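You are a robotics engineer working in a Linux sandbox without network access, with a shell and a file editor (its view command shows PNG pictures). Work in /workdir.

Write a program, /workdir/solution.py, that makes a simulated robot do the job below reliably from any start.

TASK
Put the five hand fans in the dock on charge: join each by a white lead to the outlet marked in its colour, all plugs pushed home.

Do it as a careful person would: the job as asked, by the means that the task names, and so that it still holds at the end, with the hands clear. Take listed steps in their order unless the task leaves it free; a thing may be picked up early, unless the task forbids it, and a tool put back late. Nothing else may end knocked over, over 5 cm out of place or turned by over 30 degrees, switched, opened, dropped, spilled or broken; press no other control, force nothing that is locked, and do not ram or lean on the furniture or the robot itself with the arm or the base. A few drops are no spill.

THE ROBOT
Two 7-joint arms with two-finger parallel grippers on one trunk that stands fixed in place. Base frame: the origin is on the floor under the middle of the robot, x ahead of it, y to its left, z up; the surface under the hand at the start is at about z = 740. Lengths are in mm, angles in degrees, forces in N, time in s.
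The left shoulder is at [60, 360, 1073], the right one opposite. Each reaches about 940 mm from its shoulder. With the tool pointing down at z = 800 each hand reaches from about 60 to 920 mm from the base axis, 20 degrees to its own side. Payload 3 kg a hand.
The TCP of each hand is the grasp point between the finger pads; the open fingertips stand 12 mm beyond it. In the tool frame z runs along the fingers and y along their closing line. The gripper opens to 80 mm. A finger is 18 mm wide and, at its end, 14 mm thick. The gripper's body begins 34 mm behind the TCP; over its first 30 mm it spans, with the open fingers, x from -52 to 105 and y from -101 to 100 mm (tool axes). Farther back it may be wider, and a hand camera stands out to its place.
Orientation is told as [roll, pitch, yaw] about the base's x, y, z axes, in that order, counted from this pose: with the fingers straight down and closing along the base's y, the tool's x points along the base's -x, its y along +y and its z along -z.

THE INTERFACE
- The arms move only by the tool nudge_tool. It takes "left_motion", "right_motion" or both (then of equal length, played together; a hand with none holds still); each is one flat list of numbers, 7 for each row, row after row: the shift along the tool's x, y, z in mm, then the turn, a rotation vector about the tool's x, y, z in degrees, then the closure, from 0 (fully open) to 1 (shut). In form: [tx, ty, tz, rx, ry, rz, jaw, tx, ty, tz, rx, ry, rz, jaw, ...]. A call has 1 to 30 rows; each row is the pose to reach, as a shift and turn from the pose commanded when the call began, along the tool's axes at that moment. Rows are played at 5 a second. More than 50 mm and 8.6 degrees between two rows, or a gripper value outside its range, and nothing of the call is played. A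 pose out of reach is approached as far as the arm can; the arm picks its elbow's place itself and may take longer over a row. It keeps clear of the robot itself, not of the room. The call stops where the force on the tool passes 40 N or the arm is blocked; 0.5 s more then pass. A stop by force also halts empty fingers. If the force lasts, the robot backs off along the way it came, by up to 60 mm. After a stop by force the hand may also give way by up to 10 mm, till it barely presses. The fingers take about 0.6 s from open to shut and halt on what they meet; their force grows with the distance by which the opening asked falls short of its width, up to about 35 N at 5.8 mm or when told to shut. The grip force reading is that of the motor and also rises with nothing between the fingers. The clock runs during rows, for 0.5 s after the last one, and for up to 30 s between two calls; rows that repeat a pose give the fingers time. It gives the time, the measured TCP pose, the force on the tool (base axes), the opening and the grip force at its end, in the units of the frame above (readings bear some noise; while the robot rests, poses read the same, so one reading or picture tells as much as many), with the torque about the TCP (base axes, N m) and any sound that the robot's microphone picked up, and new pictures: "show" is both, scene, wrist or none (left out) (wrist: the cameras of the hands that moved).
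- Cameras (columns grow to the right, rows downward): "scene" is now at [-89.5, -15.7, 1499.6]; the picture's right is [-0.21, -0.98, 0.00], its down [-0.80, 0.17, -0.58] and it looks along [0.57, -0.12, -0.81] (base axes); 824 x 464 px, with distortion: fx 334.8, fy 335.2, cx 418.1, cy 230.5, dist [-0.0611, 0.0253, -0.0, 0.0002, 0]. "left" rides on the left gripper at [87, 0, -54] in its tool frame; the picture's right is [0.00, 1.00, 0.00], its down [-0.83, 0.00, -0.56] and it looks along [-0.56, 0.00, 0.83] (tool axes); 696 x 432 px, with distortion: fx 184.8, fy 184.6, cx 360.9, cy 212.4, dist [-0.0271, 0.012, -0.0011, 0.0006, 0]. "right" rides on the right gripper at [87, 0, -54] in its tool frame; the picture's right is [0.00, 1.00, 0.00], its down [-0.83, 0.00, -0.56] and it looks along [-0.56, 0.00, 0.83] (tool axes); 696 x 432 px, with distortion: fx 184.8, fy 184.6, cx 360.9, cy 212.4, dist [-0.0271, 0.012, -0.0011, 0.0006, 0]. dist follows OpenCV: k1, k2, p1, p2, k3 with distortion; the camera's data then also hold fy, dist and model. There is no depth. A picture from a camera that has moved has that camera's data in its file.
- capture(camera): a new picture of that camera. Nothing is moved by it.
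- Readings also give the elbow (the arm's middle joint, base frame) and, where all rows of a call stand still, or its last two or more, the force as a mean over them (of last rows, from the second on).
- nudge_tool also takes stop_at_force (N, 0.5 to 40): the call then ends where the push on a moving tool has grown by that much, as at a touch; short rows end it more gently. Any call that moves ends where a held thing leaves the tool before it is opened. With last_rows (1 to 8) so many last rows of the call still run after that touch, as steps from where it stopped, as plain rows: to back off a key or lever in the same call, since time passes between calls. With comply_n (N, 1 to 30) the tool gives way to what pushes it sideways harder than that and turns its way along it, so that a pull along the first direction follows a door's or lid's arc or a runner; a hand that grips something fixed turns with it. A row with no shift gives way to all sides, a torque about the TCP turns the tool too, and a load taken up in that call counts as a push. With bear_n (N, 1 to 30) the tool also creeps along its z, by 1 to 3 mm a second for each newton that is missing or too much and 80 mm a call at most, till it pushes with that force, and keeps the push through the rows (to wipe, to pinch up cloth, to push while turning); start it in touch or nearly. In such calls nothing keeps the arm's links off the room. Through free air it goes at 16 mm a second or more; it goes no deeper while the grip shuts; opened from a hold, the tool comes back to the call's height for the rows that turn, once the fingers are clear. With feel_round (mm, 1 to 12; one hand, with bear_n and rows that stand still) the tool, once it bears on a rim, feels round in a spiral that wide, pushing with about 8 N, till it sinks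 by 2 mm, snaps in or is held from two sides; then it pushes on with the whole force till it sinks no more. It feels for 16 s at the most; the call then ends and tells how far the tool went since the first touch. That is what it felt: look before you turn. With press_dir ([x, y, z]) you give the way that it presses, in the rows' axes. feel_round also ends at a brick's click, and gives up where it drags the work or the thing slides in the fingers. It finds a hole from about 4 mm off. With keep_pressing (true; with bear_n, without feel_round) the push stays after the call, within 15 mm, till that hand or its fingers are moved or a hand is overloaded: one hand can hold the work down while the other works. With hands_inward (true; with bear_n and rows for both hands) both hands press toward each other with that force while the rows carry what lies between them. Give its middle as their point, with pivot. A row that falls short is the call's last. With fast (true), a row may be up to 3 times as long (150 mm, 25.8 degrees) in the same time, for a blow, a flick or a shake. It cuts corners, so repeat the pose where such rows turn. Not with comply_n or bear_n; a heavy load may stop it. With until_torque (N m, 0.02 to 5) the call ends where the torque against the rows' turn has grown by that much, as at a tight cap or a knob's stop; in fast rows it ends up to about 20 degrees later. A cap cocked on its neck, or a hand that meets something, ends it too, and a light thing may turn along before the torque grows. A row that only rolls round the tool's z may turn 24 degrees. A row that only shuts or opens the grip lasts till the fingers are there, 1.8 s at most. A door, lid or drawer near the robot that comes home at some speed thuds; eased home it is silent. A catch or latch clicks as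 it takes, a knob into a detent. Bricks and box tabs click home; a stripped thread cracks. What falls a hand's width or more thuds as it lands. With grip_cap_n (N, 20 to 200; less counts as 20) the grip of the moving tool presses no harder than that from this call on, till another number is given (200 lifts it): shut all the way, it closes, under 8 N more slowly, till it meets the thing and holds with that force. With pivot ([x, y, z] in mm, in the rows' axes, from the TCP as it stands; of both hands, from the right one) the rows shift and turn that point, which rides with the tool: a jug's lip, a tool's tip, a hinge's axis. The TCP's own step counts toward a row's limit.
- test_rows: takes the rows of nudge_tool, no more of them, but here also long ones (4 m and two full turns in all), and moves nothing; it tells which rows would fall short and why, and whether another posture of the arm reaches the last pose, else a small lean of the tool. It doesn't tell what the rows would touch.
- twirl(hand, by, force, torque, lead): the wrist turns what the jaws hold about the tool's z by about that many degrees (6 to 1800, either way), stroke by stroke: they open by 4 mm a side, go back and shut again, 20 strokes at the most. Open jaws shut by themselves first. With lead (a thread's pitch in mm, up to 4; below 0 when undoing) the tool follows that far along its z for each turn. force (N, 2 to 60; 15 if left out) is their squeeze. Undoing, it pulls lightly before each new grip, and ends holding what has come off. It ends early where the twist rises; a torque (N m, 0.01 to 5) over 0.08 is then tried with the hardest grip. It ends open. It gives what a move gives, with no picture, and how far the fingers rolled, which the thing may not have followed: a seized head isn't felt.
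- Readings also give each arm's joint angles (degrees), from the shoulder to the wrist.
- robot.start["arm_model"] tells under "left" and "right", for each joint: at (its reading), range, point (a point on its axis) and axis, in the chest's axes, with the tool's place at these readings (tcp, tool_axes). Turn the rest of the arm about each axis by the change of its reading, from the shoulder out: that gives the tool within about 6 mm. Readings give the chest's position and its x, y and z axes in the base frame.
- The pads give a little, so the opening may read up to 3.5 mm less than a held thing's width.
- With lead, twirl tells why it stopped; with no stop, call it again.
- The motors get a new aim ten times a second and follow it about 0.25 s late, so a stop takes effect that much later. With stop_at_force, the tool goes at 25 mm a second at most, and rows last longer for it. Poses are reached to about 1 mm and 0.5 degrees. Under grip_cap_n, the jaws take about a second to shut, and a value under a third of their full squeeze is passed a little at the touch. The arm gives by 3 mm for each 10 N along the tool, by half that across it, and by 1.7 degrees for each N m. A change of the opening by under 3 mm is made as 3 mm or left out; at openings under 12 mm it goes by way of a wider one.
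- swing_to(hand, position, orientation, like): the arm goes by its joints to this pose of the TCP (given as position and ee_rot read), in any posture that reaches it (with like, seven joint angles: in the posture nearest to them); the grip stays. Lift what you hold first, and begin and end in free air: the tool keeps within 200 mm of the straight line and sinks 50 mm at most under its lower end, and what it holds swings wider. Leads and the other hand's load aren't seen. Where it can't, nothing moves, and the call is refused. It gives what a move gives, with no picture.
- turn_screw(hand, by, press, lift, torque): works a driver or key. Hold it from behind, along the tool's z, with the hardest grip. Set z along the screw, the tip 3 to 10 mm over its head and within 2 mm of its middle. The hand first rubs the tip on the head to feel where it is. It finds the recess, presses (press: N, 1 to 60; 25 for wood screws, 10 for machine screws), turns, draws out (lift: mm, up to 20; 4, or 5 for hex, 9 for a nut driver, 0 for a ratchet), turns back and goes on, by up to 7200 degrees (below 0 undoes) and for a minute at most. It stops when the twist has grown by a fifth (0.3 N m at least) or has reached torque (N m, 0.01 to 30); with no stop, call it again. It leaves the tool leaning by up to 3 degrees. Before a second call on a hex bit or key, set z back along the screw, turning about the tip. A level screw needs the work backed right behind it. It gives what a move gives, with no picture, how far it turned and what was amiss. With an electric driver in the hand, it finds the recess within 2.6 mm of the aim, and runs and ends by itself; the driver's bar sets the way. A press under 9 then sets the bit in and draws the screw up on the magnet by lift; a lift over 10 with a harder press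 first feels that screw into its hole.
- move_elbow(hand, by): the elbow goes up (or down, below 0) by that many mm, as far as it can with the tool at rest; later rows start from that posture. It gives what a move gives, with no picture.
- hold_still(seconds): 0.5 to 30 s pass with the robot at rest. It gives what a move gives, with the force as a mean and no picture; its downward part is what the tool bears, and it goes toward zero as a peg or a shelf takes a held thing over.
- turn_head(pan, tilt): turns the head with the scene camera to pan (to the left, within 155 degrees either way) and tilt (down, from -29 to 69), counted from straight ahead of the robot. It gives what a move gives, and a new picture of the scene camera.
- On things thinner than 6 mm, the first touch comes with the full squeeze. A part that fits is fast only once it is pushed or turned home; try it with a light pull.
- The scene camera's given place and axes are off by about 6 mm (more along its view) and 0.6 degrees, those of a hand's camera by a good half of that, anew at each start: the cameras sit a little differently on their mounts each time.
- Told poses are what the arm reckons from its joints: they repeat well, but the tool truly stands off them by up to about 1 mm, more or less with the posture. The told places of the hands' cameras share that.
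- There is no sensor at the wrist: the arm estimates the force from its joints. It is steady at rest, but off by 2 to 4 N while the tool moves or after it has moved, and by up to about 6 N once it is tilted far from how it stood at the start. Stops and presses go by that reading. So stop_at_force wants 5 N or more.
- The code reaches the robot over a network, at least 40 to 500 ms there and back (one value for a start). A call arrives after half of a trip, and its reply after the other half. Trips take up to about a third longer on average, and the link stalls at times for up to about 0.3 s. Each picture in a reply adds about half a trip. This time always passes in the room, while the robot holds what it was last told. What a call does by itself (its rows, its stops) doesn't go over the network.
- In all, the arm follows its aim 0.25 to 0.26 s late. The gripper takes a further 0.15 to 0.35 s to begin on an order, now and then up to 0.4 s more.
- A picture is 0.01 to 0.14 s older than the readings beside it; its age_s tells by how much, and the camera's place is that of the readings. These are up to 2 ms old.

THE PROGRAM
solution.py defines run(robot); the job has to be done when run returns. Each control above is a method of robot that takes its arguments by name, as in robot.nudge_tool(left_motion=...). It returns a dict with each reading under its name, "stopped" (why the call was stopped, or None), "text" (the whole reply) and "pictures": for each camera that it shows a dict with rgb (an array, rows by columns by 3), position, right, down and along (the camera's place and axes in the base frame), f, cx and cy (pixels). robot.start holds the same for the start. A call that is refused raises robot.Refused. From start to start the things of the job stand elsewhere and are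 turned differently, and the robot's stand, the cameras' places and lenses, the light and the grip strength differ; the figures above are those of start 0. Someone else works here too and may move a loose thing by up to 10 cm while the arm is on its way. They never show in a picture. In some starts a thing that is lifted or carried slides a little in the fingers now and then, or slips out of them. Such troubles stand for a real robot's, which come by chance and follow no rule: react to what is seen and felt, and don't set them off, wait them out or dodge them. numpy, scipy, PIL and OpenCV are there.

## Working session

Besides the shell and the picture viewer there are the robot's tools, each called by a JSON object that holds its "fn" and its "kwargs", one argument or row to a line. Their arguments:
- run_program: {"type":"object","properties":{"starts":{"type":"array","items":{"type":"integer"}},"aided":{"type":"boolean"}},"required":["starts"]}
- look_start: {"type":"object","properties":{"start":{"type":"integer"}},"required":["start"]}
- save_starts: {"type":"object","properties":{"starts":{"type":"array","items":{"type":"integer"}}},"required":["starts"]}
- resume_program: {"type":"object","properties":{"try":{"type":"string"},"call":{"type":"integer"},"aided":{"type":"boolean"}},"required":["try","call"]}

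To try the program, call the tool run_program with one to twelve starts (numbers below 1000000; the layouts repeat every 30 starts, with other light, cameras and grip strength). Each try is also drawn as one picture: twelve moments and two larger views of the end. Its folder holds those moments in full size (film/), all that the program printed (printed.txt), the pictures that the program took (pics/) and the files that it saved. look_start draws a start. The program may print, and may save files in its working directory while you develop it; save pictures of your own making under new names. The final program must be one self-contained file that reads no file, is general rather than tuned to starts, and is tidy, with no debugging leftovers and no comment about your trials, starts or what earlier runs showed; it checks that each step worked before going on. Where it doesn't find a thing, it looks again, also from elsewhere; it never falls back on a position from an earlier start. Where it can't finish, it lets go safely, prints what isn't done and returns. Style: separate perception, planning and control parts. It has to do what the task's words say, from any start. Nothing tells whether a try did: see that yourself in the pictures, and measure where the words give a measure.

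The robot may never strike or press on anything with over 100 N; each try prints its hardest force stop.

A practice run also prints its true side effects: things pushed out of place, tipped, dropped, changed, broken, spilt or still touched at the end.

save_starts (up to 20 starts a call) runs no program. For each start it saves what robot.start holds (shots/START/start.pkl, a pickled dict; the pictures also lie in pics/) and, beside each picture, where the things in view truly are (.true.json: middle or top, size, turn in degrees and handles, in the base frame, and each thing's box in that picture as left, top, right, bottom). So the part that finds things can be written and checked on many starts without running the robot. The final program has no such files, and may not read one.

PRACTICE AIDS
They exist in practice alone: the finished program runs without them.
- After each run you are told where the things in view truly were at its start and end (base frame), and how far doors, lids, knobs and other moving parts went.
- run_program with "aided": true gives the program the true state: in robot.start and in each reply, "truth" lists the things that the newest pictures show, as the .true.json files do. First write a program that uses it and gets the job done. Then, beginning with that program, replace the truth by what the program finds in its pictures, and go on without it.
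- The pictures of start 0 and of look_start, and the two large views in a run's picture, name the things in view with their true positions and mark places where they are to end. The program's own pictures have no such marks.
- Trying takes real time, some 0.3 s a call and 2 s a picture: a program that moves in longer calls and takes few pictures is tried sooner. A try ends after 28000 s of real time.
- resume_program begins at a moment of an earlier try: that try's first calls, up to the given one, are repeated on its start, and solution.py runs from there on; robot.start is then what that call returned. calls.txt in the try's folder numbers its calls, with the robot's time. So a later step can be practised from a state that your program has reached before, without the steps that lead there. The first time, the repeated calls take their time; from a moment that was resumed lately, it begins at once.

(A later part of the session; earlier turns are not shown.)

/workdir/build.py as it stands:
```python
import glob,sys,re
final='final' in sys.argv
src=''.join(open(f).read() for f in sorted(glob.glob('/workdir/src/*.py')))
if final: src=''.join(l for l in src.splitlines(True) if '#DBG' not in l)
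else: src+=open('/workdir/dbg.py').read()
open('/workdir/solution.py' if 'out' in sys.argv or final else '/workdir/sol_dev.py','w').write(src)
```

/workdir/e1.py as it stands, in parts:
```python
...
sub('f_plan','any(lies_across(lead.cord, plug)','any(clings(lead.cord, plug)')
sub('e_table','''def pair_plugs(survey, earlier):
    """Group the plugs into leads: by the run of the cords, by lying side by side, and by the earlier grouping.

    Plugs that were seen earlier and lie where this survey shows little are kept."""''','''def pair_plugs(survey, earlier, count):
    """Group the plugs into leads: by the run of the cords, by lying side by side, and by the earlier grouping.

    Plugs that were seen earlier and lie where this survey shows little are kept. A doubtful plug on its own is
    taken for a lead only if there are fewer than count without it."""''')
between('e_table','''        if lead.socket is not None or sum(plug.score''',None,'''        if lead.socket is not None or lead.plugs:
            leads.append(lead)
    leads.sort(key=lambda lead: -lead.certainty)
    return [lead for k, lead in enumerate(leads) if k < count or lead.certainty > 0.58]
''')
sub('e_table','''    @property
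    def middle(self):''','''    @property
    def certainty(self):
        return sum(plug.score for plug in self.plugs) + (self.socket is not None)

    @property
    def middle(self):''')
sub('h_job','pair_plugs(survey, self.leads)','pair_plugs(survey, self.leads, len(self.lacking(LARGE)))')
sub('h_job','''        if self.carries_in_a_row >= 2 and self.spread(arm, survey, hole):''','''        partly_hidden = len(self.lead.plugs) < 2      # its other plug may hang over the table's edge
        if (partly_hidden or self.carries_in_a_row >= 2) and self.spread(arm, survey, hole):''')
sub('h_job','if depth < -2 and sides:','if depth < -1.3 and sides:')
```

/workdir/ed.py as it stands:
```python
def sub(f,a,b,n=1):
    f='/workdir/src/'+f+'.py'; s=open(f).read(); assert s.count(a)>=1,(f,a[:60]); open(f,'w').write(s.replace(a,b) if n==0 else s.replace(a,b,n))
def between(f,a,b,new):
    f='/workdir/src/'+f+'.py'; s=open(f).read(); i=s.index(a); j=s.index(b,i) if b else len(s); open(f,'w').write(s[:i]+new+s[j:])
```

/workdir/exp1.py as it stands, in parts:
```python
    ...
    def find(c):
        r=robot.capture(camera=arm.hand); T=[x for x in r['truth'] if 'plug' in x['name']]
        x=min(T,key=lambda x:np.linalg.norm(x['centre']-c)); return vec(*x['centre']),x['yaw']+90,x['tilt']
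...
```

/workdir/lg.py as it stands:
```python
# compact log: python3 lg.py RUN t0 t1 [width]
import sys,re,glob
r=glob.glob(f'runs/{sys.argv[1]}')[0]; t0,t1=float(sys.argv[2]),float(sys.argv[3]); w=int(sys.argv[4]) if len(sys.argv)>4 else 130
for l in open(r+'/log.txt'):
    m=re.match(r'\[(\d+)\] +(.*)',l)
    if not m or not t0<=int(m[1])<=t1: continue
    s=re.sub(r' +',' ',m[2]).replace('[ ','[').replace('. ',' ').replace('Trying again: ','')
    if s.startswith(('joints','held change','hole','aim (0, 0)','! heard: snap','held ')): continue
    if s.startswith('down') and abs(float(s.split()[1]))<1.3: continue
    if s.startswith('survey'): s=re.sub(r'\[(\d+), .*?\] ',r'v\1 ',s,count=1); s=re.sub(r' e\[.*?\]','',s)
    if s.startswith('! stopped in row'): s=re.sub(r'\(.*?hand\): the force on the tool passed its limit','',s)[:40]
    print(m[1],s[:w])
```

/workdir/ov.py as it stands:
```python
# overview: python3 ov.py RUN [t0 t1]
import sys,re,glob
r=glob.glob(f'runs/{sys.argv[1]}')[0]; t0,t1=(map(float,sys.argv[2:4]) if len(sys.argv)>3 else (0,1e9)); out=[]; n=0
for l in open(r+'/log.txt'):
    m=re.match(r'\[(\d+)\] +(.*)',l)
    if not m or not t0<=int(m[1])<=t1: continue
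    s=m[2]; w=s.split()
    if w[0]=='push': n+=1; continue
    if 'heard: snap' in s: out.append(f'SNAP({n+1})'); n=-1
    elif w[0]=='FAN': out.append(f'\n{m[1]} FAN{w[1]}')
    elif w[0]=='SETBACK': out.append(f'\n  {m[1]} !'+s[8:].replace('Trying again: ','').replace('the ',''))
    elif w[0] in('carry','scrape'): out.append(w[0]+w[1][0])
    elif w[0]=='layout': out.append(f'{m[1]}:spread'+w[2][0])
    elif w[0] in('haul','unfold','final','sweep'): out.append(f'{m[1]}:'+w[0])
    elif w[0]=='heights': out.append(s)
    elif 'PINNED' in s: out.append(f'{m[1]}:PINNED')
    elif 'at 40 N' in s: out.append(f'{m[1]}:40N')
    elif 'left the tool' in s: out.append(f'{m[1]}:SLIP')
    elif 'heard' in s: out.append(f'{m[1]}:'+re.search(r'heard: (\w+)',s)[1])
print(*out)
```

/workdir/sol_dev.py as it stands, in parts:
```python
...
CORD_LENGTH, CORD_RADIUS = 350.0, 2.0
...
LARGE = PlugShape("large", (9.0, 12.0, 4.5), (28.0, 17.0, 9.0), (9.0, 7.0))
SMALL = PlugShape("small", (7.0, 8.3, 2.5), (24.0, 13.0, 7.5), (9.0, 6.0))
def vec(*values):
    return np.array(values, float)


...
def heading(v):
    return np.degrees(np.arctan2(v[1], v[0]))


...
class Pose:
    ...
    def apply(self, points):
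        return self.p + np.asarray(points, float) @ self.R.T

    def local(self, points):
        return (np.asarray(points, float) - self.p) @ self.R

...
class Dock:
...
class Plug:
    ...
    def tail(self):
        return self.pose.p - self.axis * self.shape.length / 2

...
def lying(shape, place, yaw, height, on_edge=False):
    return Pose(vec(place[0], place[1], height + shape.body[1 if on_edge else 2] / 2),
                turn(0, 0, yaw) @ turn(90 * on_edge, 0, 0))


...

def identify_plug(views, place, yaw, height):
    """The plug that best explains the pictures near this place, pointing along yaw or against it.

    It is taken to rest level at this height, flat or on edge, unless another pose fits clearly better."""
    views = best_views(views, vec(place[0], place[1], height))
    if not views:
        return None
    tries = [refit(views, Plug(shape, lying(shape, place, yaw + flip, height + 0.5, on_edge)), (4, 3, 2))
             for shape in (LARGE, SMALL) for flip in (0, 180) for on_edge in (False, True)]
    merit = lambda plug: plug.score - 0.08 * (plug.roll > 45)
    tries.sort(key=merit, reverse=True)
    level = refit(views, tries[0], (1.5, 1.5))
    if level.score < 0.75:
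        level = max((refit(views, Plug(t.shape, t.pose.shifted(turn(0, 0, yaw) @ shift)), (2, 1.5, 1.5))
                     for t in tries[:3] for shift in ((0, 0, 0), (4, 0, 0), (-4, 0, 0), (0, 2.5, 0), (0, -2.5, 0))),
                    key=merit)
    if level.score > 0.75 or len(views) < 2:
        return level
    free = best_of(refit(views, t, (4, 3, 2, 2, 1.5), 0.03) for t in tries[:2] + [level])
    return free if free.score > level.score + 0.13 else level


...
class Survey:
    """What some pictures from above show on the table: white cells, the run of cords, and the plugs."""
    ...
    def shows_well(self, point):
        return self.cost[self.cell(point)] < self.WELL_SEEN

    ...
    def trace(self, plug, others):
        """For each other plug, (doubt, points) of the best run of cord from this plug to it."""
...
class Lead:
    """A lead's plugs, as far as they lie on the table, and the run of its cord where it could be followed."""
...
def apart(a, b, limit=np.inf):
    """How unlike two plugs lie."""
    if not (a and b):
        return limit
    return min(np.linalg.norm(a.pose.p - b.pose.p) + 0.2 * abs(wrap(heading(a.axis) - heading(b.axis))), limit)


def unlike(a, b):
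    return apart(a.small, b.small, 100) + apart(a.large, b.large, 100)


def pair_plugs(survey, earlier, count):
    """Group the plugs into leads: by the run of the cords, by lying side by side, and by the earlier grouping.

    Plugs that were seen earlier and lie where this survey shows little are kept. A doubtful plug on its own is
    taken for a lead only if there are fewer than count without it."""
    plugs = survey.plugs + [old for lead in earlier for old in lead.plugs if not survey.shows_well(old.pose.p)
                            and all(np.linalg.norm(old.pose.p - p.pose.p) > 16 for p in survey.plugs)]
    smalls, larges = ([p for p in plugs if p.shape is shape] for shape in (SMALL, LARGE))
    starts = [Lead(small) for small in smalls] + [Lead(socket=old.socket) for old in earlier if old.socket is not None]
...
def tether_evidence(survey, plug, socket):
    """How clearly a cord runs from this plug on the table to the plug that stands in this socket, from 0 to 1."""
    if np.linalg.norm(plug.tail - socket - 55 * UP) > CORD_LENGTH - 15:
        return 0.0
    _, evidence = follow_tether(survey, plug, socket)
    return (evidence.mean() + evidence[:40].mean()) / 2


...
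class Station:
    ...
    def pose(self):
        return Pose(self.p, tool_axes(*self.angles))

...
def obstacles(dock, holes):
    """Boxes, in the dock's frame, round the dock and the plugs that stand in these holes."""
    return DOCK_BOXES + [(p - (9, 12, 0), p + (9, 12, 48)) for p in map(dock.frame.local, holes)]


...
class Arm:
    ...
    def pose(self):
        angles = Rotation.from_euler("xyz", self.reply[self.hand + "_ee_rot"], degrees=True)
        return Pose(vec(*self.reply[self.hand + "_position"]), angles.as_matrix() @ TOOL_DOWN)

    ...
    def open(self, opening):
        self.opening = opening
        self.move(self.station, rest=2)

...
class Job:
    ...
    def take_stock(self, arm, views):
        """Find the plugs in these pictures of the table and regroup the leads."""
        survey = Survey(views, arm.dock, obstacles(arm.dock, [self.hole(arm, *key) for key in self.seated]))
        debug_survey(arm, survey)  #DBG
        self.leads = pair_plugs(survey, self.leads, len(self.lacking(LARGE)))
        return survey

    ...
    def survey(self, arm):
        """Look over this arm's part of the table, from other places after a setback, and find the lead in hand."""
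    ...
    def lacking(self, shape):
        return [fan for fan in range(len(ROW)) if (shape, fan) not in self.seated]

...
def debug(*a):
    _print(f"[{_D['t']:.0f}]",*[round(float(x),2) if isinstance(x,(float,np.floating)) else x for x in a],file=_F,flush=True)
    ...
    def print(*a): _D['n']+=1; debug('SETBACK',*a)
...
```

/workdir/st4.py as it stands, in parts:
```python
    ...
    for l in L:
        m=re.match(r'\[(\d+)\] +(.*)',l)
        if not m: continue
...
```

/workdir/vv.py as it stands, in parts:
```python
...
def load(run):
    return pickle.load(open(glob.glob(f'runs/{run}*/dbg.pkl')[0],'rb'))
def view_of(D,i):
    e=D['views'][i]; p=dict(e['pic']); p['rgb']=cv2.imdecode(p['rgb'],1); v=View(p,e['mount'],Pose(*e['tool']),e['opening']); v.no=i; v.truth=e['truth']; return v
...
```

```bash
cd /workdir; cat > /tmp/e.py <<'EOF'
from ed import *
sub('d_plug','def identify_plug(views, place, yaw, height):','def identify_plug(views, place, yaw, height, shapes=(LARGE, SMALL)):')
sub('d_plug','for shape in (LARGE, SMALL) for flip in (0, 180) for on_edge in (False, True)]','for shape in shapes for flip in (0, 180) for on_edge in (False, True)]')
between('e_table','def pair_plugs(survey, earlier, count):',None,'''def pair_plugs(survey, earlier):
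    """Group the plugs into leads: by the run of the cords, by lying side by side, and by the earlier grouping.

    Plugs that were seen earlier and lie where this survey shows little are kept."""
    plugs = survey.plugs + [old for lead in earlier for old in lead.plugs if not survey.shows_well(old.pose.p)
                            and all(np.linalg.norm(old.pose.p - p.pose.p) > 16 for p in survey.plugs)]
    smalls, larges = ([p for p in plugs if p.shape is shape] for shape in (SMALL, LARGE))
    starts = [Lead(small) for small in smalls] + [Lead(socket=old.socket) for old in earlier if old.socket is not None]
    runs = [survey.trace(small, larges) for small in smalls]
    cost = np.full((len(starts) + len(larges),) * 2, 60.0)
    cost[len(starts):, len(larges):] = 0
    for (i, start), (j, large) in itertools.product(enumerate(starts), enumerate(larges)):
        if start.small:
            beside = start.small.pose.local(large.pose.p)
            changes = [(unlike(Lead(start.small, large), old), old.doubt) for old in earlier]
            hints = [0.3 * change for change, _ in changes]
            hints.append(5 + 2 * np.hypot(beside[0], abs(beside[1]) - 38)
                         + 60 * np.linalg.norm(start.small.axis - large.axis))
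            cost[i, j] = 0.7 * min(runs[i][j][0], 130) + min(60, *hints) + 40 * (1.5 - start.small.score - large.score)
            cost[i, j] = min([cost[i, j]] + [doubt + 4 + 2 * change for change, doubt in changes if change < 10])
            if min(start.small.score, large.score) > 0.6 and apart(start.small, large) < CORD_LENGTH:
                cost[i, j] = min(cost[i, j], 105 + 0.08 * cost[i, j])
        else:
            seen = tether_evidence(survey, large, start.socket) if large in survey.plugs else 0.4
            debug("  tether", survey.dock.frame.local(large.pose.p)[:2].round(), seen) if seen and large in survey.plugs else 0  #DBG
            cost[i, j] = (15 + 100 * max(0.75 - large.score, 0) + 170 * max(0.62 - seen, 0)
                          + 200 * (np.linalg.norm(large.tail - start.socket) > CORD_LENGTH + 40))
            for old in earlier:
                if old.socket is start.socket:
                    cost[i, j] += 0.15 * apart(large, old.large, 200)
                elif apart(large, old.large) < 10:
                    cost[i, j] += 60 if old.doubt < 35 else 35
    leads = []
    for i, j in zip(*linear_sum_assignment(cost)):
        lead = starts[i] if i < len(starts) else Lead()
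        lead.large, lead.doubt = larges[j] if j < len(larges) else None, cost[i, j]
        if lead.small and lead.large and runs[i][j][0] < 100:
            lead.cord = runs[i][j][1]
        if lead.socket is not None or lead.plugs:
            leads.append(lead)
    return leads


def find_leads(survey, earlier, count):
    """The leads on the table, of which there should be count.

    A doubtful plug that is left on its own is read anew as one of the other size, if it then fits into a lead. If it
    stays alone, it is taken for a lead only where there are too few without it."""
    def doubt(leads):
        return sum(lead.doubt for lead in leads) - 100 * sum(plug.score for plug in survey.plugs)
    leads = pair_plugs(survey, earlier)
    for plug in [lead.plugs[0] for lead in leads if lead.socket is None and len(lead.plugs) == 1]:
        shapes = [shape for shape in (SMALL, LARGE) if shape is not plug.shape]
        other = plug in survey.plugs and plug.score < 0.7 and identify_plug(
            survey.views, plug.pose.p, heading(plug.axis), survey.dock.table, shapes)
        if other and other.score > 0.38:
            before, plugs = doubt(leads), survey.plugs
            survey.plugs = [other if p is plug else p for p in plugs]
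            regrouped = pair_plugs(survey, earlier)
            debug("  reread", plug.shape.name, plug.score, other.score, other.roll, before, doubt(regrouped))  #DBG
            if doubt(regrouped) < before - 20:
                leads = regrouped
            else:
                survey.plugs = plugs
    leads.sort(key=lambda lead: -lead.certainty)
    return [lead for k, lead in enumerate(leads) if k < count or lead.certainty > 0.58]
''')
sub('h_job','self.leads = pair_plugs(survey, self.leads, len(self.lacking(LARGE)))','self.leads = find_leads(survey, self.leads, len(self.lacking(LARGE)))')
EOF
PYTHONPATH=. python3 /tmp/e.py; python3 build.py; cat dev.py | head -30
cat > t_re.py <<'EOF'
from vv import *
import time
def show(S,leads):
    f=lambda p:'-' if p is None else '%d,%d(%.2f r%d)'%(*S.dock.frame.local(p.pose.p)[:2],p.score,p.roll)
    print(*[f"[{f(l.small)} {f(l.large)} d{l.doubt:.0f}{'' if l.cord is None else 'c'}{'' if l.socket is None else 'T'}]" for l in leads])
def sv(D,k,holes):
    e=D['surveys'][k]; d=e['dock']; dock=Dock(Pose(d[0],d[1]),d[2],d[3],d[4])
    hs=[dock.sockets[f] if s=='s' else dock.outlets[dock.outlet_of_fan[f]] for s,f in holes]
    return Survey([view_of(D,i) for i in e['views']],dock,obstacles(dock,hs))
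D=load('064_start147')
H=[('s',2),('l',2),('s',1),('l',1)]
S=sv(D,7,H[:3]); L=find_leads(S,[],3); show(S,L)
L=[l for l in L if l.small]
S=sv(D,8,H); L=find_leads(S,L,3); show(S,L)
S=sv(D,9,H+[('s',3)])
me=min(L,key=lambda l:S.dock.frame.local(l.small.pose.p)[1]); me.small=None; me.cord=None; me.socket=S.dock.sockets[3]
me.large=Plug(LARGE,lying(LARGE,S.dock.frame.apply((-95,-203,-34)),S.dock.yaw+180,S.dock.table),.5)
t=time.time(); L=find_leads(S,L,3); show(S,L); print(time.time()-t)
D=load('064_start165')
S=sv(D,7,[('s',2)]); sk=S.dock.sockets[2]; L=find_leads(S,[Lead(socket=sk)],5); show(S,L)
me=[l for l in L if l.socket is not None][0]; me.large.pose=lying(LARGE,vec(378.4,150.2,0),195,S.dock.table)
for k in (8,9,10):
    S=sv(D,k,[('s',2)]); L2=find_leads(S,L,5); show(S,L2)
EOF
python3 t_re.py
```

```text
import os; os.system('python3 /workdir/build.py')
from sol_dev import *
from sol_dev import _cmp
import pickle,json,time,glob,sys
np.set_printoptions(precision=2,suppress=True,linewidth=160)
def tool_of(st,h): return Pose(vec(*st[h+'_position']),Rotation.from_euler('xyz',st[h+'_ee_rot'],degrees=True).as_matrix()@TOOL_DOWN)
def mkview(e,mount=np.zeros(6)):
    tag,h,r,st=e
    if h=='scene': return View(r['pictures'][h])
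    return View(r['pictures'][h],mount,tool_of(st,h),st[h+'_grip_width'])
def load16(s): return pickle.load(open(f'runs/016_start{s}/log.pkl','rb'))
def trueC(tr):
    f=[x for x in tr if 'fan' in x['name']][0]; k={'yellow':220,'blue':110,'green':0,'purple':-110,'orange':-220}[f['name'].split()[0]]
    return vec(f['centre'][0]-127,f['centre'][1]-k,774)
S16=[2,3,5,7,9,12,14,16]
def save(name,im): cv2.imwrite(name,np.clip(im,0,255).astype(np.uint8)[...,::-1] if im.ndim==3 else np.clip(im,0,255).astype(np.uint8))
__all__=[k for k in dir() if not k.startswith('__')]
[1,245(0.88 r0) -34,232(0.73 r0) d16c] [-1,-139(0.76 r0) -75,-125(0.80 r0) d79c] [-63,-268(0.83 r0) -94,-287(0.69 r0) d31c] [- -125,29(0.75 r0) d60]
[-2,-140(0.77 r0) -76,-125(0.76 r0) d31c] [-63,-269(0.79 r0) -94,-289(0.73 r0) d26c] [1,244(0.76 r0) -34,232(0.66 r0) d19c]
[0]   tether [ -76. -126.] 0.54
[0]   tether [ -76. -126.] 0.54
[0]   tether [ -70. -230.] 0.54
[0]   reread small 0.56 0.52 89.96 -180.35 -237.56
[-2,-139(0.78 r0) -76,-125(0.76 r0) d37] [- -69,-230(0.52 r89) d58T] [1,244(0.76 r0) -34,232(0.66 r0) d16c]
1.7920854091644287
[0]   tether [-129.  176.] 0.17
[0]   tether [-130.  -35.] 0.79
[0]   tether [-107. -146.] 0.19
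[0]   tether [-33. 203.] 0.27
[0]   tether [ -30. -198.] 0.32
[- -129,-35(0.78 r27) d45T] [-96,155(0.89 r0) -128,175(0.86 r0) d16c] [-134,-91(0.88 r0) -107,-145(0.78 r0) d117] [4,209(0.83 r0) -33,202(0.74 r0) d62c] [8,-197(0.85 r0) -29,-198(0.71 r0) d21c]
[0]   tether [-108. -146.] 0.17
[0]   tether [-129.  175.] 0.19
[0]   tether [-33. 202.] 0.23
[0]   tether [ -30. -198.] 0.3
[0]   tether [-108. -146.] 0.17
[0]   tether [-129.  175.] 0.19
[0]   tether [-33. 202.] 0.23
[0]   tether [ -30. -198.] 0.3
[0]   tether [-147.   56.] 0.73
[0]   reread small 0.62 0.46 89.91 -420.95 -478.08
[-134,-91(0.87 r0) -107,-145(0.80 r0) d86] [-97,155(0.86 r0) -129,175(0.79 r0) d16c] [4,209(0.83 r0) -33,202(0.76 r0) d54c] [7,-196(0.83 r0) -30,-198(0.76 r0) d15c] [- -147,55(0.46 r89) d46T]
[0]   tether [-129.  175.] 0.19
[0]   tether [ -30. -198.] 0.24
[0]   tether [-33. 203.] 0.21
[0]   tether [-108. -146.] 0.16
[0]   tether [-129.  175.] 0.19
[0]   tether [ -30. -198.] 0.24
[0]   tether [-33. 203.] 0.21
[0]   tether [-108. -146.] 0.16
[0]   tether [-147.   54.] 0.75
[0]   reread small 0.56 0.42 0.0 -417.28 -473.35
[-96,155(0.88 r0) -129,175(0.85 r0) d8c] [8,-196(0.82 r0) -29,-198(0.79 r0) d11c] [4,210(0.82 r0) -33,202(0.75 r0) d54c] [-134,-91(0.85 r0) -107,-145(0.68 r0) d90] [- -146,53(0.42 r0) d50T]
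[0]   tether [-129.  176.] 0.28
[0]   tether [-107. -146.] 0.22
[0]   tether [-33. 203.] 0.32
[0]   tether [ -30. -198.] 0.34
[0]   tether [-129.  176.] 0.28
[0]   tether [-107. -146.] 0.22
[0]   tether [-33. 203.] 0.32
[0]   tether [ -30. -198.] 0.34
[0]   tether [-146.   54.] 0.81
[0]   reread small 0.58 0.5 89.97 -449.36 -520.54
[-96,155(0.89 r0) -128,175(0.83 r0) d8c] [-134,-91(0.87 r0) -107,-145(0.82 r0) d84] [8,-196(0.86 r0) -29,-198(0.78 r0) d12c] [4,209(0.82 r0) -33,202(0.80 r0) d50c] [- -145,54(0.50 r89) d42T]
```

```bash
cd /workdir; python3 ov.py 064_start146 0 2200; python3 lg.py 064_start146 76 700 260 | grep -v "push\|^... aim\|close\|caged\|after\|lane\|tether" | head -90
```

```text
72 FAN2 carrys SNAP(4) carryl SNAP(2) 
280 FAN1 heights 2.37 4.8 314:unfold 
  335 !left arm didn't get through. heights 1.71 4.88 
  459 !small plug didn't go into its hole. 
  500 !small plug isn't in sight. 520:spreads carrys carryl 688:haul carrys SNAP(21) scrapel carryl 
  985 !left arm didn't get through. carryl 
  1041 !left arm didn't get through. carryl 
  1093 !left arm didn't get through. 1121:haul carryl SNAP(7) 
1260 FAN3 SNAP(2) carryl carryl SNAP(2) 
1450 FAN0 1465:spreads 
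  1485 !fingers missed small plug. 1503:spreads carrys 1598:40N 1598:40N 
  1598 !left arm didn't get through. carrys 1676:spreads carrys SNAP(2) SNAP(2) 
1894 FAN4 
  1914 !small plug isn't in sight. 1942:spreadl 
  1961 !fingers met something above table. 1978:spreads 
  2002 !fingers met something above table. 2022:spreadl 
  2041 !fingers met something above table. 2060:spreadl 
  2084 !fingers met something above table. 2125:haul carrys
100 survey 1 v18 10 plugs; 
100 leads [-95,161 -129,177 d6c] *[-91,34 -125,51 d6c] [-83,-210 -120,-216 d15c] [-5,175 -42,167 d11c] [0,-204 -35,-218 d33c]
100 leaning False 0.0 -0.01 0.49
100 carry small 0.0 [329.6 74 752.7] [62.5 0 0 ] [277.3 145 743.2] -90.0
120 grip 12.1
125 no regrasp False
142 survey 2 v24 10 plugs; 
142 leads [-95,161 -129,178 d5c] [-83,-209 -120,-216 d16c] [-5,175 -42,167 d10c] [0,-204 -35,-218 d23c] *[-143,104 -126,54 d17c]
142 leaning True 0.01 -0.05 0.49
162 grip 12.1
162 transfer 0 4 [-130 -0.1 -34 ]
189 lifted 2.84 0.09
194 lifted 3.06 0.08
222 survey 3 v34 9 plugs; l[313 -6 751.] h176 r84 p-13 s0.64 tilt73
222 leads [-95,161 -129,178 d5c] [-83,-210 -120,-216 d15c] [-4,175 -42,167 d11c] *[- -108,-45 d41] [0,-204 -35,-218 d34c]
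222 leaning False 83.69 -12.5 -0.45
222 carry large 0.0 [312.9 -5.7 757.3] [-4.2 0 0 ] [277.2 115 744 ] -15.0
241 grip 8.6
248 down 6.33 [0 -0.5 1.1]
257 grip 16.3
257 transfer 0 6 [-130 -0 -34.]
280 FAN 1 -170.0
296 survey 4 v43 8 plugs; 
296 leads [-83,-208 -121,-215 d16c] *[-95,163 -129,179 d5c] [0,-203 -35,-217 d18c] [-5,176 -42,167 d24c]
296 overlaps [0, 0, 2784]
314 heights 2.37 4.8
314 unfold 0.0 [92 0 0.] [-109.1 504.2 -29.5] [-68 0 0.]
326 grip 16.1
335 ! stopped in row 18 (left hand): the arm
335 stopped stopped in row 18 (left hand): the arm was blocked (arm near the robot's body); the comman [-0.4 -1.3 -1 ]
335 SETBACK the left arm didn't get through.
344 down 4.16 [-0.4 -1.8 -0.2]
363 survey 5 v53 8 plugs; 
363 leads [0,-203 -35,-217 d13c] [-83,-208 -121,-214 d14c] *[-95,162 -129,179 d9c] [-2,179 -43,167 d20c]
363 overlaps [0, 0, 3202]
382 heights 1.71 4.88
382 leaning True 0.01 -0.01 0.48
392 grip 12.1
392 transfer 0 4 [-130 142.9 -34 ]
424 lean 0
435 lean -5
447 lean -10
459 SETBACK the small plug didn't go into its hole.
481 survey 6 v65 7 plugs; s[372 188 745.] h162 r0 p-0 s0.50 tilt90 / l[344 199 746.] h180 r0 p-0 s0.49 tilt80 / s[336 181 748.] h10 r90 p-0 s0.43 FALSE
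481 leads [-83,-208 -121,-215 d15c] [0,-204 -35,-217 d26c] [-47,148 - d60] *[- -74,159 d60]
500 cord [[209.0, 191.0, 2.0], [214.0, 220.0, 7.0], [197.0, 240.0, -0.0], [170.0, 236.0, -11.0], [145.0, 223.0, -22.0], [117.0, 217.0, -28.0], [94.0, 201.0, -18.0]] 0.31
500 SETBACK the small plug isn't in sight.
520 survey 7 v76 5 plugs; s[377 187 744.] h162 r0 p-0 s0.47 tilt90
520 leads [-83,-210 -120,-216 d17c] [0,-204 -35,-218 d37c] *[-44,146 - d60]
520 layout right small 2.7 [-18 15 0.] [74.9 15 0 ] [[-122.0, -165.0, -30.0], [-22.0, 207.0, -30.0]]
542 grip 17.4
584 survey 8 v83 8 plugs; s[326 133 746.] h170 r90 p-0 s0.63 tilt90 / s[304 -134 744.] h-107 r0 p-0 s0.59 tilt75 / l[282 -151 744.] h-102 r0 p-0 s0.57 tilt90 / s[295 9 746.] h-52 r90 p-0 s0.42 FALSE
584 leads [0,-204 -35,-219 d45c] [-83,-209 -120,-216 d24c] *[-116,-174 -138,-191 d87c] [-95,92 - d60]
584 leaning False 0.01 -0.02 0.53
584 carry small 0.0 [337.6 -170.1 752.7] [-80.7 0 0 ] [346.8 -215.1 743.2] -75.0
608 grip 12.1
634 survey 9 v90 8 plugs; s[325 133 744.] h174 r0 p-0 s0.55 tilt90 / l[282 -151 744.] h-102 r0 p-0 s0.55 tilt90 / s[295 10 746.] h-51 r90 p-0 s0.41 FALSE
634 leads [-72,-253 -120,-216 d18c] [0,-204 -34,-219 d40c] *[-116,-174 -138,-191 d55c] [-95,92 - d60]
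634 leaning False 0.01 -0.02 0.53
634 carry large 0.75 [301 -181.4 752.7] [-80.9 0 0 ] [306.7 -230 744 ] -60.0
657 grip 16.1
688 survey 10 v97 8 plugs; s[328 131 746.] h171 r90 p0 s0.59 tilt100 / l[282 -151 744.] h-103 r0 p-0 s0.48 tilt90 / s[297 8 746.] h-56 r90 p0 s0.41 FALSE
688 leads [-71,-267 -112,-272 d19c] [0,-204 -35,-219 d40c] *[-114,-177 -138,-191 d64c] [-93,91 - d60]
688 leaning False 0.02 -0.04 0.52
688 cord [[-109.0, -153.0, -29.0], [-103.0, -124.0, -23.0], [-103.0, -95.0, -27.0], [-109.0, -66.0, -28.0], [-101.0, -38.0, -23.0], [-101.0, -10.0, -15.0], [-91.0, 18.0, -19.0]] 0.88
688 haul 25.0 6.74 [316.2 -93.8 756 ] 79.34 [335.8 -155.1 743.2] 75.0
```

```bash
cd /workdir; grep -h "stopped stopped\|stopped out" runs/06[0-4]_*/log.txt | sed 's/^\[[0-9]*\] //; s/row [0-9]*/row/; s/\[.*//' | sort | uniq -c | sort -rn | head; grep -c "near the robot" runs/06[34]_*/log.txt | grep -v ":0"; python3 ov.py 064_start167 0 2600; python3 ov.py 064_start152; python3 ov.py 064_start149
```

```text
     10 stopped out of reach 
      8 stopped stopped in row (right hand): the force on the tool changed by as much as was asked; the  
      4 stopped stopped in row (right hand): the force on the tool passed its limit at 40 N (the readin 
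      4 stopped stopped in row (left hand): the force on the tool passed its limit at 40 N (the readings 
      4 stopped stopped in row (left hand): the force on the tool changed by as much as was asked; the c 
      1 stopped stopped in row (right hand): the held thing left the tool; the commanded pose is now the 
      1 stopped stopped in row (right hand): the force on the tool passed its limit at 54 N (the reading 
      1 stopped stopped in row (right hand): the force on the tool passed its limit at 53 N (the reading 
      1 stopped stopped in row (right hand): the force on the tool passed its limit at 45 N (the reading 
      1 stopped stopped in row (right hand): the force on the tool passed its limit at 40 N (the reading 
runs/064_start146/log.txt:2

74 FAN2 carrys 
  213 !small plug didn't go into its hole. 242:spreadl 
  299 !small plug isn't in sight. 324:spreadl 
  388 !small plug isn't in sight. 414:spreadl 
  474 !small plug isn't in sight. 501:spreadl 562:PINNED scrapes carrys SNAP(22) carryl SNAP(2) 
795 FAN1 SNAP(2) 880:haul 936:haul SNAP(2) 
1047 FAN3 1075:pop 
  1075 !left arm couldn't draw back. 1092:final 
  1092 !The large plug of fan 2 from left has come out. 1107:spreadl SNAP(2) carryl SNAP(3) 
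1312 FAN0 SNAP(2) scrapel 
  1405 !left arm didn't get through. scrapel 
  1444 !left arm didn't get through. scrapel 
  1482 !left arm didn't get through. 1521:haul scrapel scrapel 1681:40N 
  1681 !right arm couldn't draw back. scrapel 1766:haul SNAP(3) 
1876 FAN4 1892:spreadl SNAP(1) scrapel SNAP(3) 2108:final 
2137 FAN1 2178:haul 2212:pop carryl 
  2239 !large plug is no longer where it was. 2256:final 
  2256 !The small plug of fan 1 from left has come out. 
  2256 !The large plug of fan 1 from left has come out. carryl 
  2304 !left arm didn't get through. 
  2343 !hand met something above table. 2362:haul 2402:thud 
  2414 !large plug isn't in sight. 2457:haul carryl 
  2537 !right arm didn't get through. 
  2577 !hand met something above table.

69 FAN2 94:spreadl SNAP(2) carryl SNAP(3) 
288 FAN1 
  382 !small plug didn't go into its hole. 399:spreadl carrys carrys 
  612 !small plug didn't go into its hole. 643:spreadl carrys carrys 908:spreads carrys carrys 
  1122 !small plug didn't go into its hole. 1142:spreadl carrys 
1240 FAN3 SNAP(27) carryl 1359:SLIP 1359:SLIP 
  1359 !right arm didn't get through. carryl SNAP(2) 
1438 FAN0 carrys carrys 1546:spreadl carrys 
  1634 !fingers didn't shut cleanly on small plug. carrys 1694:spreadl carrys 
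  1871 !fingers didn't shut cleanly on small plug. carrys 1984:spreads carrys carrys SNAP(2) carryl SNAP(3) 
2237 FAN4 2256:spreadl SNAP(2) carryl 
  2409 !right arm didn't get through. SNAP(2) 2484:final 
2517 FAN1 SNAP(2) carryl SNAP(2) 2687:final

68 FAN2 carrys carrys SNAP(2) carryl 
  335 !large plug didn't go into its hole. 
  384 !large plug isn't in sight. 
  458 !large plug isn't in sight. 
  511 !large plug isn't in sight. 
  555 !large plug isn't in sight. 574:haul 
  635 !large plug isn't in sight. 
  687 !large plug isn't in sight. 727:haul 
  738 !fingers missed cord. 759:haul carryl carryl 
973 FAN1 SNAP(12) carryl SNAP(2) 
1126 FAN3 carrys SNAP(2) carryl SNAP(2) 
1297 FAN0 1315:spreadl SNAP(5) carryl SNAP(4) 
1553 FAN4 carrys SNAP(2) SNAP(2) 1739:final 
1770 FAN2 carryl carryl carryl carryl carryl SNAP(2) 2161:final
```

```bash
cd /workdir; cat > pl.py <<'EOF'
# pl.py RUN t0 t1 : compact pushes
import sys,re,glob
r=glob.glob(f'runs/{sys.argv[1]}')[0]; t0,t1=float(sys.argv[2]),float(sys.argv[3]); out=[]
for l in open(r+'/log.txt'):
    m=re.match(r'\[(\d+)\] +(.*)',l)
    if not m or not t0<=int(m[1])<=t1: continue
    s=re.sub(r' +',' ',m[2]).replace('[ ','[').replace('. ',' ').replace(' ]',']')
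    if s.startswith(('held','hole','transfer','grip','ease','SETBACK','after')): out.append('\n'+m[1]+' '+s)
    elif s.startswith('aim'): out.append('\n  '+s[4:])
    elif s.startswith('lean '): out.append('\n  L'+s[5:])
    elif s.startswith('push'): out.append(s[5:].replace('False','').replace('True','SNAP'))
    elif s.startswith(('lifted','sweep')): out.append(s)
print(*out)
EOF
python3 pl.py 064_start152 300 383;python3 pl.py 064_start146 390 460; python3 pl.py 064_start167 140 214; grep dock runs/064_start152/log.txt
```

```text
323 grip 12.2 
323 transfer 0 4 [-130 143 -34.] 
342 held 48 s[686 150 869.] h69 r69 p-90 s0.74 e[0.3 0.7 0.7] tilt5 
342 held change [1.3 -0.1 -0] [-0 0 -0.4] 12.2 
342 hole 0.0 
  (0.5, 0.0, 0) [-0 0.3 -0.1] [-1.6 1.2 -0.6]  12.2 lifted 4.03 0.09 
  (2.25, 0.0, 2) [0.5 0.7 0.5] [0.6 2.2 0.9]  12.2 lifted 2.41 0.16 
  (-1.25, 0.0, 0) [-1.3 0.2 -0.5] [0.2 2.4 0.8]  12.2 [0.1 0.1 -1.9] [1 1.8 0.6]  12.2 
  L-5 [3.7 -0.5 -7.3] [8.3 3.6 23.5]  12.2 
  L4 [5.8 -0.9 -10.5] [5.2 2.9 21]  12.2 
382 after 51 
382 SETBACK Trying again: the small plug didn't go into its hole.

392 grip 12.1 
392 transfer 0 4 [-130 142.9 -34] 
414 held 63 s[536 150 872.] h-126 r54 p-90 s0.37 e[1.6 0.8 -4.9] tilt14 
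414 held change [-0.6 -0.2 -0] [-0 0.1 -0.1] 11.7 
414 hole 1.5 
  (0.5, 0.0, 0) [0.4 -0.6 -2] [-1.9 -0.7 0.7]  11.7 [-0.4 -0.8 -9.1] [-2.2 -0.2 0.8]  11.7 
  L0 [-1.6 -0.1 -11.6] [1.2 2.2 24.2]  11.7 
  L-5 [0.4 0 -10.6] [0.6 -0.6 24.5]  11.7 
  L-10 [3.6 -0.2 -10.7] [7.7 -4.3 22.2]  11.9 
459 after 64 
459 SETBACK Trying again: the small plug didn't go into its hole.

152 held 25 s[538 39 870.] h62 r62 p-90 s0.56 e[-0.2 0.4 0.3] tilt8 
152 held change [0 0.2 -0] [-0 0.1 -0.2] 12.2 
152 hole 0.25 
  (0.5, 0.0, 0) [-0.3 0.5 -0.8] [-0.7 2.1 0.3]  12.2 lifted 2.2 0.11 
  (1.75, -0.25, 0) [-0.1 0.4 -3] [0.6 1.4 -0.7]  12.2 [0.3 0.5 -3.3] [1.1 1.9 0.2]  12.2 
  L0 [-0.1 0.1 -3.6] [1.3 3 0.3]  12.2 
  L-5 [0.1 0.2 -3.6] [1.3 1.9 -1.3]  12.2 
  L-10 [0.3 0 -3.3] [3.4 0.9 2.8]  12.2 
  L-15 [1.6 0.2 -3.6] [2.5 0.7 1.5]  12.2 
  L-20 [3.6 0.2 -7.3] [7.3 -3.5 24.9]  12.2 
  L-10 [8.7 0.2 -8.9] [4.3 -1.6 24.9]  12.2 
  L12 [18.9 0.4 -8.8] [1.2 -2.7 25.8]  12.2 
  L8 [16.3 -1 -8.5] [2.5 3.4 2.8]  12.2 
  L12 [17.2 -1 -8.3] [0.9 2 2.8]  12.2 
213 after 27 
213 SETBACK Trying again: the small plug didn't go into its hole.
[25] dock left [-4.4 -2.  -5.5 -0.2  0.1 -0.3] [569.   40.  774.4] 0.08 [np.int64(1), np.int64(0), np.int64(2), np.int64(4), np.int64(3)]
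[57] dock right [-1.7 -1.1  0.4  0.2  0.1  0. ] [570.8  40.  773.2] 0.06 [np.int64(1), np.int64(0), np.int64(2), np.int64(4), np.int64(3)]
```

```bash
cd /workdir; cat > st11.py <<'EOF'
import re,glob,collections,numpy as np
ev=[]
for f in sorted(glob.glob('runs/05[5-9]_*/log.txt')+glob.glob('runs/06*_*/log.txt')):
    cur=None
    for l in open(f):
        m=re.match(r'\[(\d+)\] +(.*)',l)
        if not m: continue
        s=m[2]
        if s.startswith('held ') and not s.startswith('held change'):
            w=s.split(); cur=dict(run=f[5:17],t=m[1],shape=w[2][0],seq=[],pos=s[s.index('[')+1:s.index(']')].split(),tilt=s[s.rfind('tilt'):] if 'tilt' in s else '',e=s[s.find(' e['):s.rfind(']')+1] if ' e[' in s else '')
        elif cur and s.startswith('aim'): cur['seq'].append(('A',s[4:]))
        elif cur and s.startswith('lean '): cur['seq'].append(('L',s[5:]))
        elif cur and s.startswith('push'):
            a=[float(x) for x in s[s.index('[')+1:s.index(']')].split()]; cur['seq'].append(('P',-a[2],a[0],'True' in s))
        elif cur and s.startswith('after'):
            cur['ok']=any(x[0]=='P' and x[3] for x in cur['seq']); ev.append(cur); cur=None
for sh in 'sl':
    E=[e for e in ev if e['shape']==sh]; print(sh,len(E),'fail',sum(not e['ok'] for e in E))
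    for e in E:
        q=e['seq']; k=max(i for i,x in enumerate(q) if x[0]=='A'); tail=q[k+1:]
        if any(x[0]=='L' for x in tail) and not (tail[1][0]=='P' and tail[1][3]) or not e['ok']:
            prev=[x[1] for x in q[:k] if x[0]=='P'][-3:]
            print(' ',e['run'][:3],e['run'][9:],e['t'],'OK' if e['ok'] else 'FAIL',e['pos'][:2],e['tilt'],'n',sum(x[0]=='A' for x in q),prev,q[k][1],' '.join(('L'+x[1] if x[0]=='L' else '%.1f/%.0f%s'%(x[1],x[2],'*'*x[3])) for x in tail)[:110])
EOF
python3 st11.py | cut -c1-210
```

```text
s 256 fail 19
  056 86/ 198 FAIL ['537.', '40.'] tilt5 n 17 [0.3, 0.4, 0.3] (-6.0, 0, -11) 0.2/-0
  056 86/ 544 FAIL ['536.', '41.'] tilt25 n 1 [] (0, 0, 0) 1.6/1 13.4/-3
  058 123 176 FAIL ['738.', '40.'] tilt1 n 13 [-6.0, -4.1, -5.3] (1.0, -1.0, 0) 2.8/0 4.4/1 L-5 5.5/1 L-10 5.6/0 L-15 6.5/0 L-20 6.7/0 L-20 7.0/0 L-15 6.5/3 L-10 6.2/-0 L-5 4.8/1 L4 3.3/-0
  058 123 957 FAIL ['738.', '38.'] tilt11 n 1 [] (0.5, 0.0, 0) 3.8/-0 4.5/-1 L0 4.1/-0 L-5 6.4/0 L-10 6.4/1 L-15 8.2/-0 L-20 9.0/-1 L-20 8.9/-1 L-15 21.1/-2
  058 123 3324 FAIL ['736.', '39.'] tilt1 n 1 [] (0.5, 0.0, 0) 13.3/0 13.4/0
  058 123 3485 FAIL ['736.', '40.'] tilt10 n 1 [] (0.5, 0.0, 0) 13.4/0 13.6/0
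  058 131 935 FAIL ['686.', '-69.'] tilt13 n 19 [1.3, 1.3, 1.1] (-5.75, 0.0, -10) 2.6/0 7.0/4 L0 8.5/4 L8 7.4/2 L12 7.5/1 L4 7.6/1 L-5 10.1/1 L-10 8.9/2 L-5 9.1/2 L0 8.5/2 L4 7.6/2
  063 140 164 FAIL ['636.', '-9.'] tilt10 n 1 [] (0.5, 0.0, 0) 1.4/0 4.6/4 L8 7.6/1 L4 7.8/1 L0 9.8/4
  064 146 414 FAIL ['536.', '150.'] tilt14 n 1 [] (0.5, 0.0, 0) 2.0/0 9.1/-0 L0 11.6/-2 L-5 10.6/0 L-10 10.7/4
  064 146 2286 FAIL ['537.', '-180.']  n 1 [] (0.5, 0.0, 0) 2.6/-0 4.5/1 L0 7.3/0 L-5 11.6/0
  064 146 4856 FAIL ['537.', '-180.'] tilt9 n 1 [] (0.5, 0.0, 0) 20.0/-0 20.1/-0
  064 147 646 OK ['737.', '-171.'] tilt6 n 3 [0.4, 0.6] (1.5, -0.5, 0) 1.6/0 4.9/2 L4 7.5/4*
  064 147 2444 FAIL ['737.', '-171.'] tilt1 n 1 [] (0.5, 0.0, 0) 14.3/0 14.2/0
  064 147 3104 FAIL ['736.', '-172.'] tilt15 n 1 [] (0.5, 0.0, 0) 12.1/0 13.2/0
  064 147 4172 FAIL ['737.', '-171.'] tilt12 n 35 [-11.2, -2.1, -10.1] (2.75, 2.5, 2) -8.0/-1
  064 152 342 FAIL ['686.', '150.'] tilt5 n 3 [0.1, -0.5] (-1.25, 0.0, 0) 0.5/-1 1.9/0 L-5 7.3/4 L4 10.5/6
  064 152 554 FAIL ['686.', '151.'] tilt25 n 1 [] (0.5, 0.0, 0) 1.7/-0 3.2/-0 L-5 4.5/0 L-10 4.6/-1 L-15 5.2/-0 L-20 6.2/1 L-20 6.8/1 L-15 8.0/0 L-10 9.3/-0 L-5 10.4/-1 L4 8.
  064 152 1072 FAIL ['686.', '151.'] tilt7 n 6 [1.1, 1.4, 2.2] (-2.25, 0.0, -1) 3.4/0 8.2/4 L8 11.9/1
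  064 163 318 OK ['636.', '-1.'] tilt7 n 2 [0.3] (1.5, 0.25, 0) 2.1/0 3.5/2 L4 7.4/-2*
  064 165 1500 OK ['636.', '-19.'] tilt2 n 1 [] (0.5, 0.0, 0) -0.9/0 0.3/-0 L-5 7.1/1*
  064 165 4286 FAIL ['636.', '91.'] tilt37 n 1 [] (0.5, 0.0, 0) 14.5/1 14.6/0
  064 167 152 FAIL ['538.', '39.'] tilt8 n 2 [0.8] (1.75, -0.25, 0) 3.0/-0 3.3/0 L0 3.6/-0 L-5 3.6/0 L-10 3.3/0 L-15 3.6/2 L-20 7.3/4 L-10 8.9/9 L12 8.8/19 L8 8.5/16 L12 8.3/17
  064 167 661 OK ['539.', '39.'] tilt23 n 7 [1.1, 0.7, 0.7] (-3.25, 0.0, -3) 2.7/1 2.7/0 L-5 2.8/0 L-10 6.8/0*
l 245 fail 9
  055 56/ 789 FAIL ['420.', '131.'] tilt5 n 18 [-0.2, -0.1, -0.2] (-6.0, 0, -11) 0.2/0
  055 56/ 1123 OK ['420.', '-50.'] tilt6 n 1 [] (0, 0, 0) 3.4/-0 4.9/0 L0 8.5/0*
  055 57/ 448 OK ['620.', '29.'] tilt4 n 1 [] (0, 0, 0) 1.9/0 4.7/0 L0 4.8/0 L-5 8.7/0*
  056 86/ 1966 FAIL ['421.', '85.'] tilt17 n 4 [1.1, 1.3, 0.2] (3.0, 0, 3) 1.9/-0 12.3/-0
  056 86/ 2241 OK ['422.', '84.'] tilt6 n 1 [] (0, 0, 0) 2.6/1 3.1/-0 L-5 3.2/0 L-10 3.1/0 L-15 3.8/2 L-10 4.3/2 L-5 11.3/-2*
  058 125 356 OK ['469.', '-61.'] tilt1 n 1 [] (0.5, 0.0, 0) 2.0/-0 3.6/-0 L-5 9.1/-0*
  058 127 2854 OK ['521.', '-60.'] tilt9 n 6 [1.7, 1.2, 0.2] (0.75, -1.25, 0) 3.6/-1 7.2/-1 L0 7.3/-1 L-5 8.9/-1*
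  058 128 566 OK ['421.', '131.'] tilt11 n 9 [3.3, 3.3, 1.7] (-0.75, -1.5, 0) 3.4/-1 3.7/-1 L-5 10.6/0*
  058 131 477 OK ['570.', '41.'] tilt9 n 1 [] (0.5, 0.0, 0) 2.0/-0 4.5/0 L0 4.6/0 L-5 9.2/0*
  058 132 1473 OK ['570.', '-151.'] tilt9 n 3 [0.2, 0.3] (2.5, 0.0, 2) 2.5/2 6.4/1 L4 9.1/2*
  063 126 779 OK ['470.', '-50.'] tilt9 n 1 [] (0.5, 0.0, 0) 4.0/-1 5.1/-1 L0 6.7/-1 L-5 11.7/-0*
  064 149 274 FAIL ['571.', '90.'] tilt7 n 1 [] (0.5, 0.0, 0) 2.0/0 2.6/1 L-5 3.6/1 L-10 7.8/3 L4 9.4/9 L12 10.8/1 L8 11.0/0 L8 11.2/0 L4 11.3/0 L0 12.2/-0Traceback (most recent call last):
  File "/workdir/st11.py", line 20, in <module>
    q=e['seq']; k=max(i for i,x in enumerate(q) if x[0]=='A'); tail=q[k+1:]
                  ~~~^^^^^^^^^^^^^^^^^^^^^^^^^^^^^^^^^^^^^^^^
ValueError: max() iterable argument is empty
```

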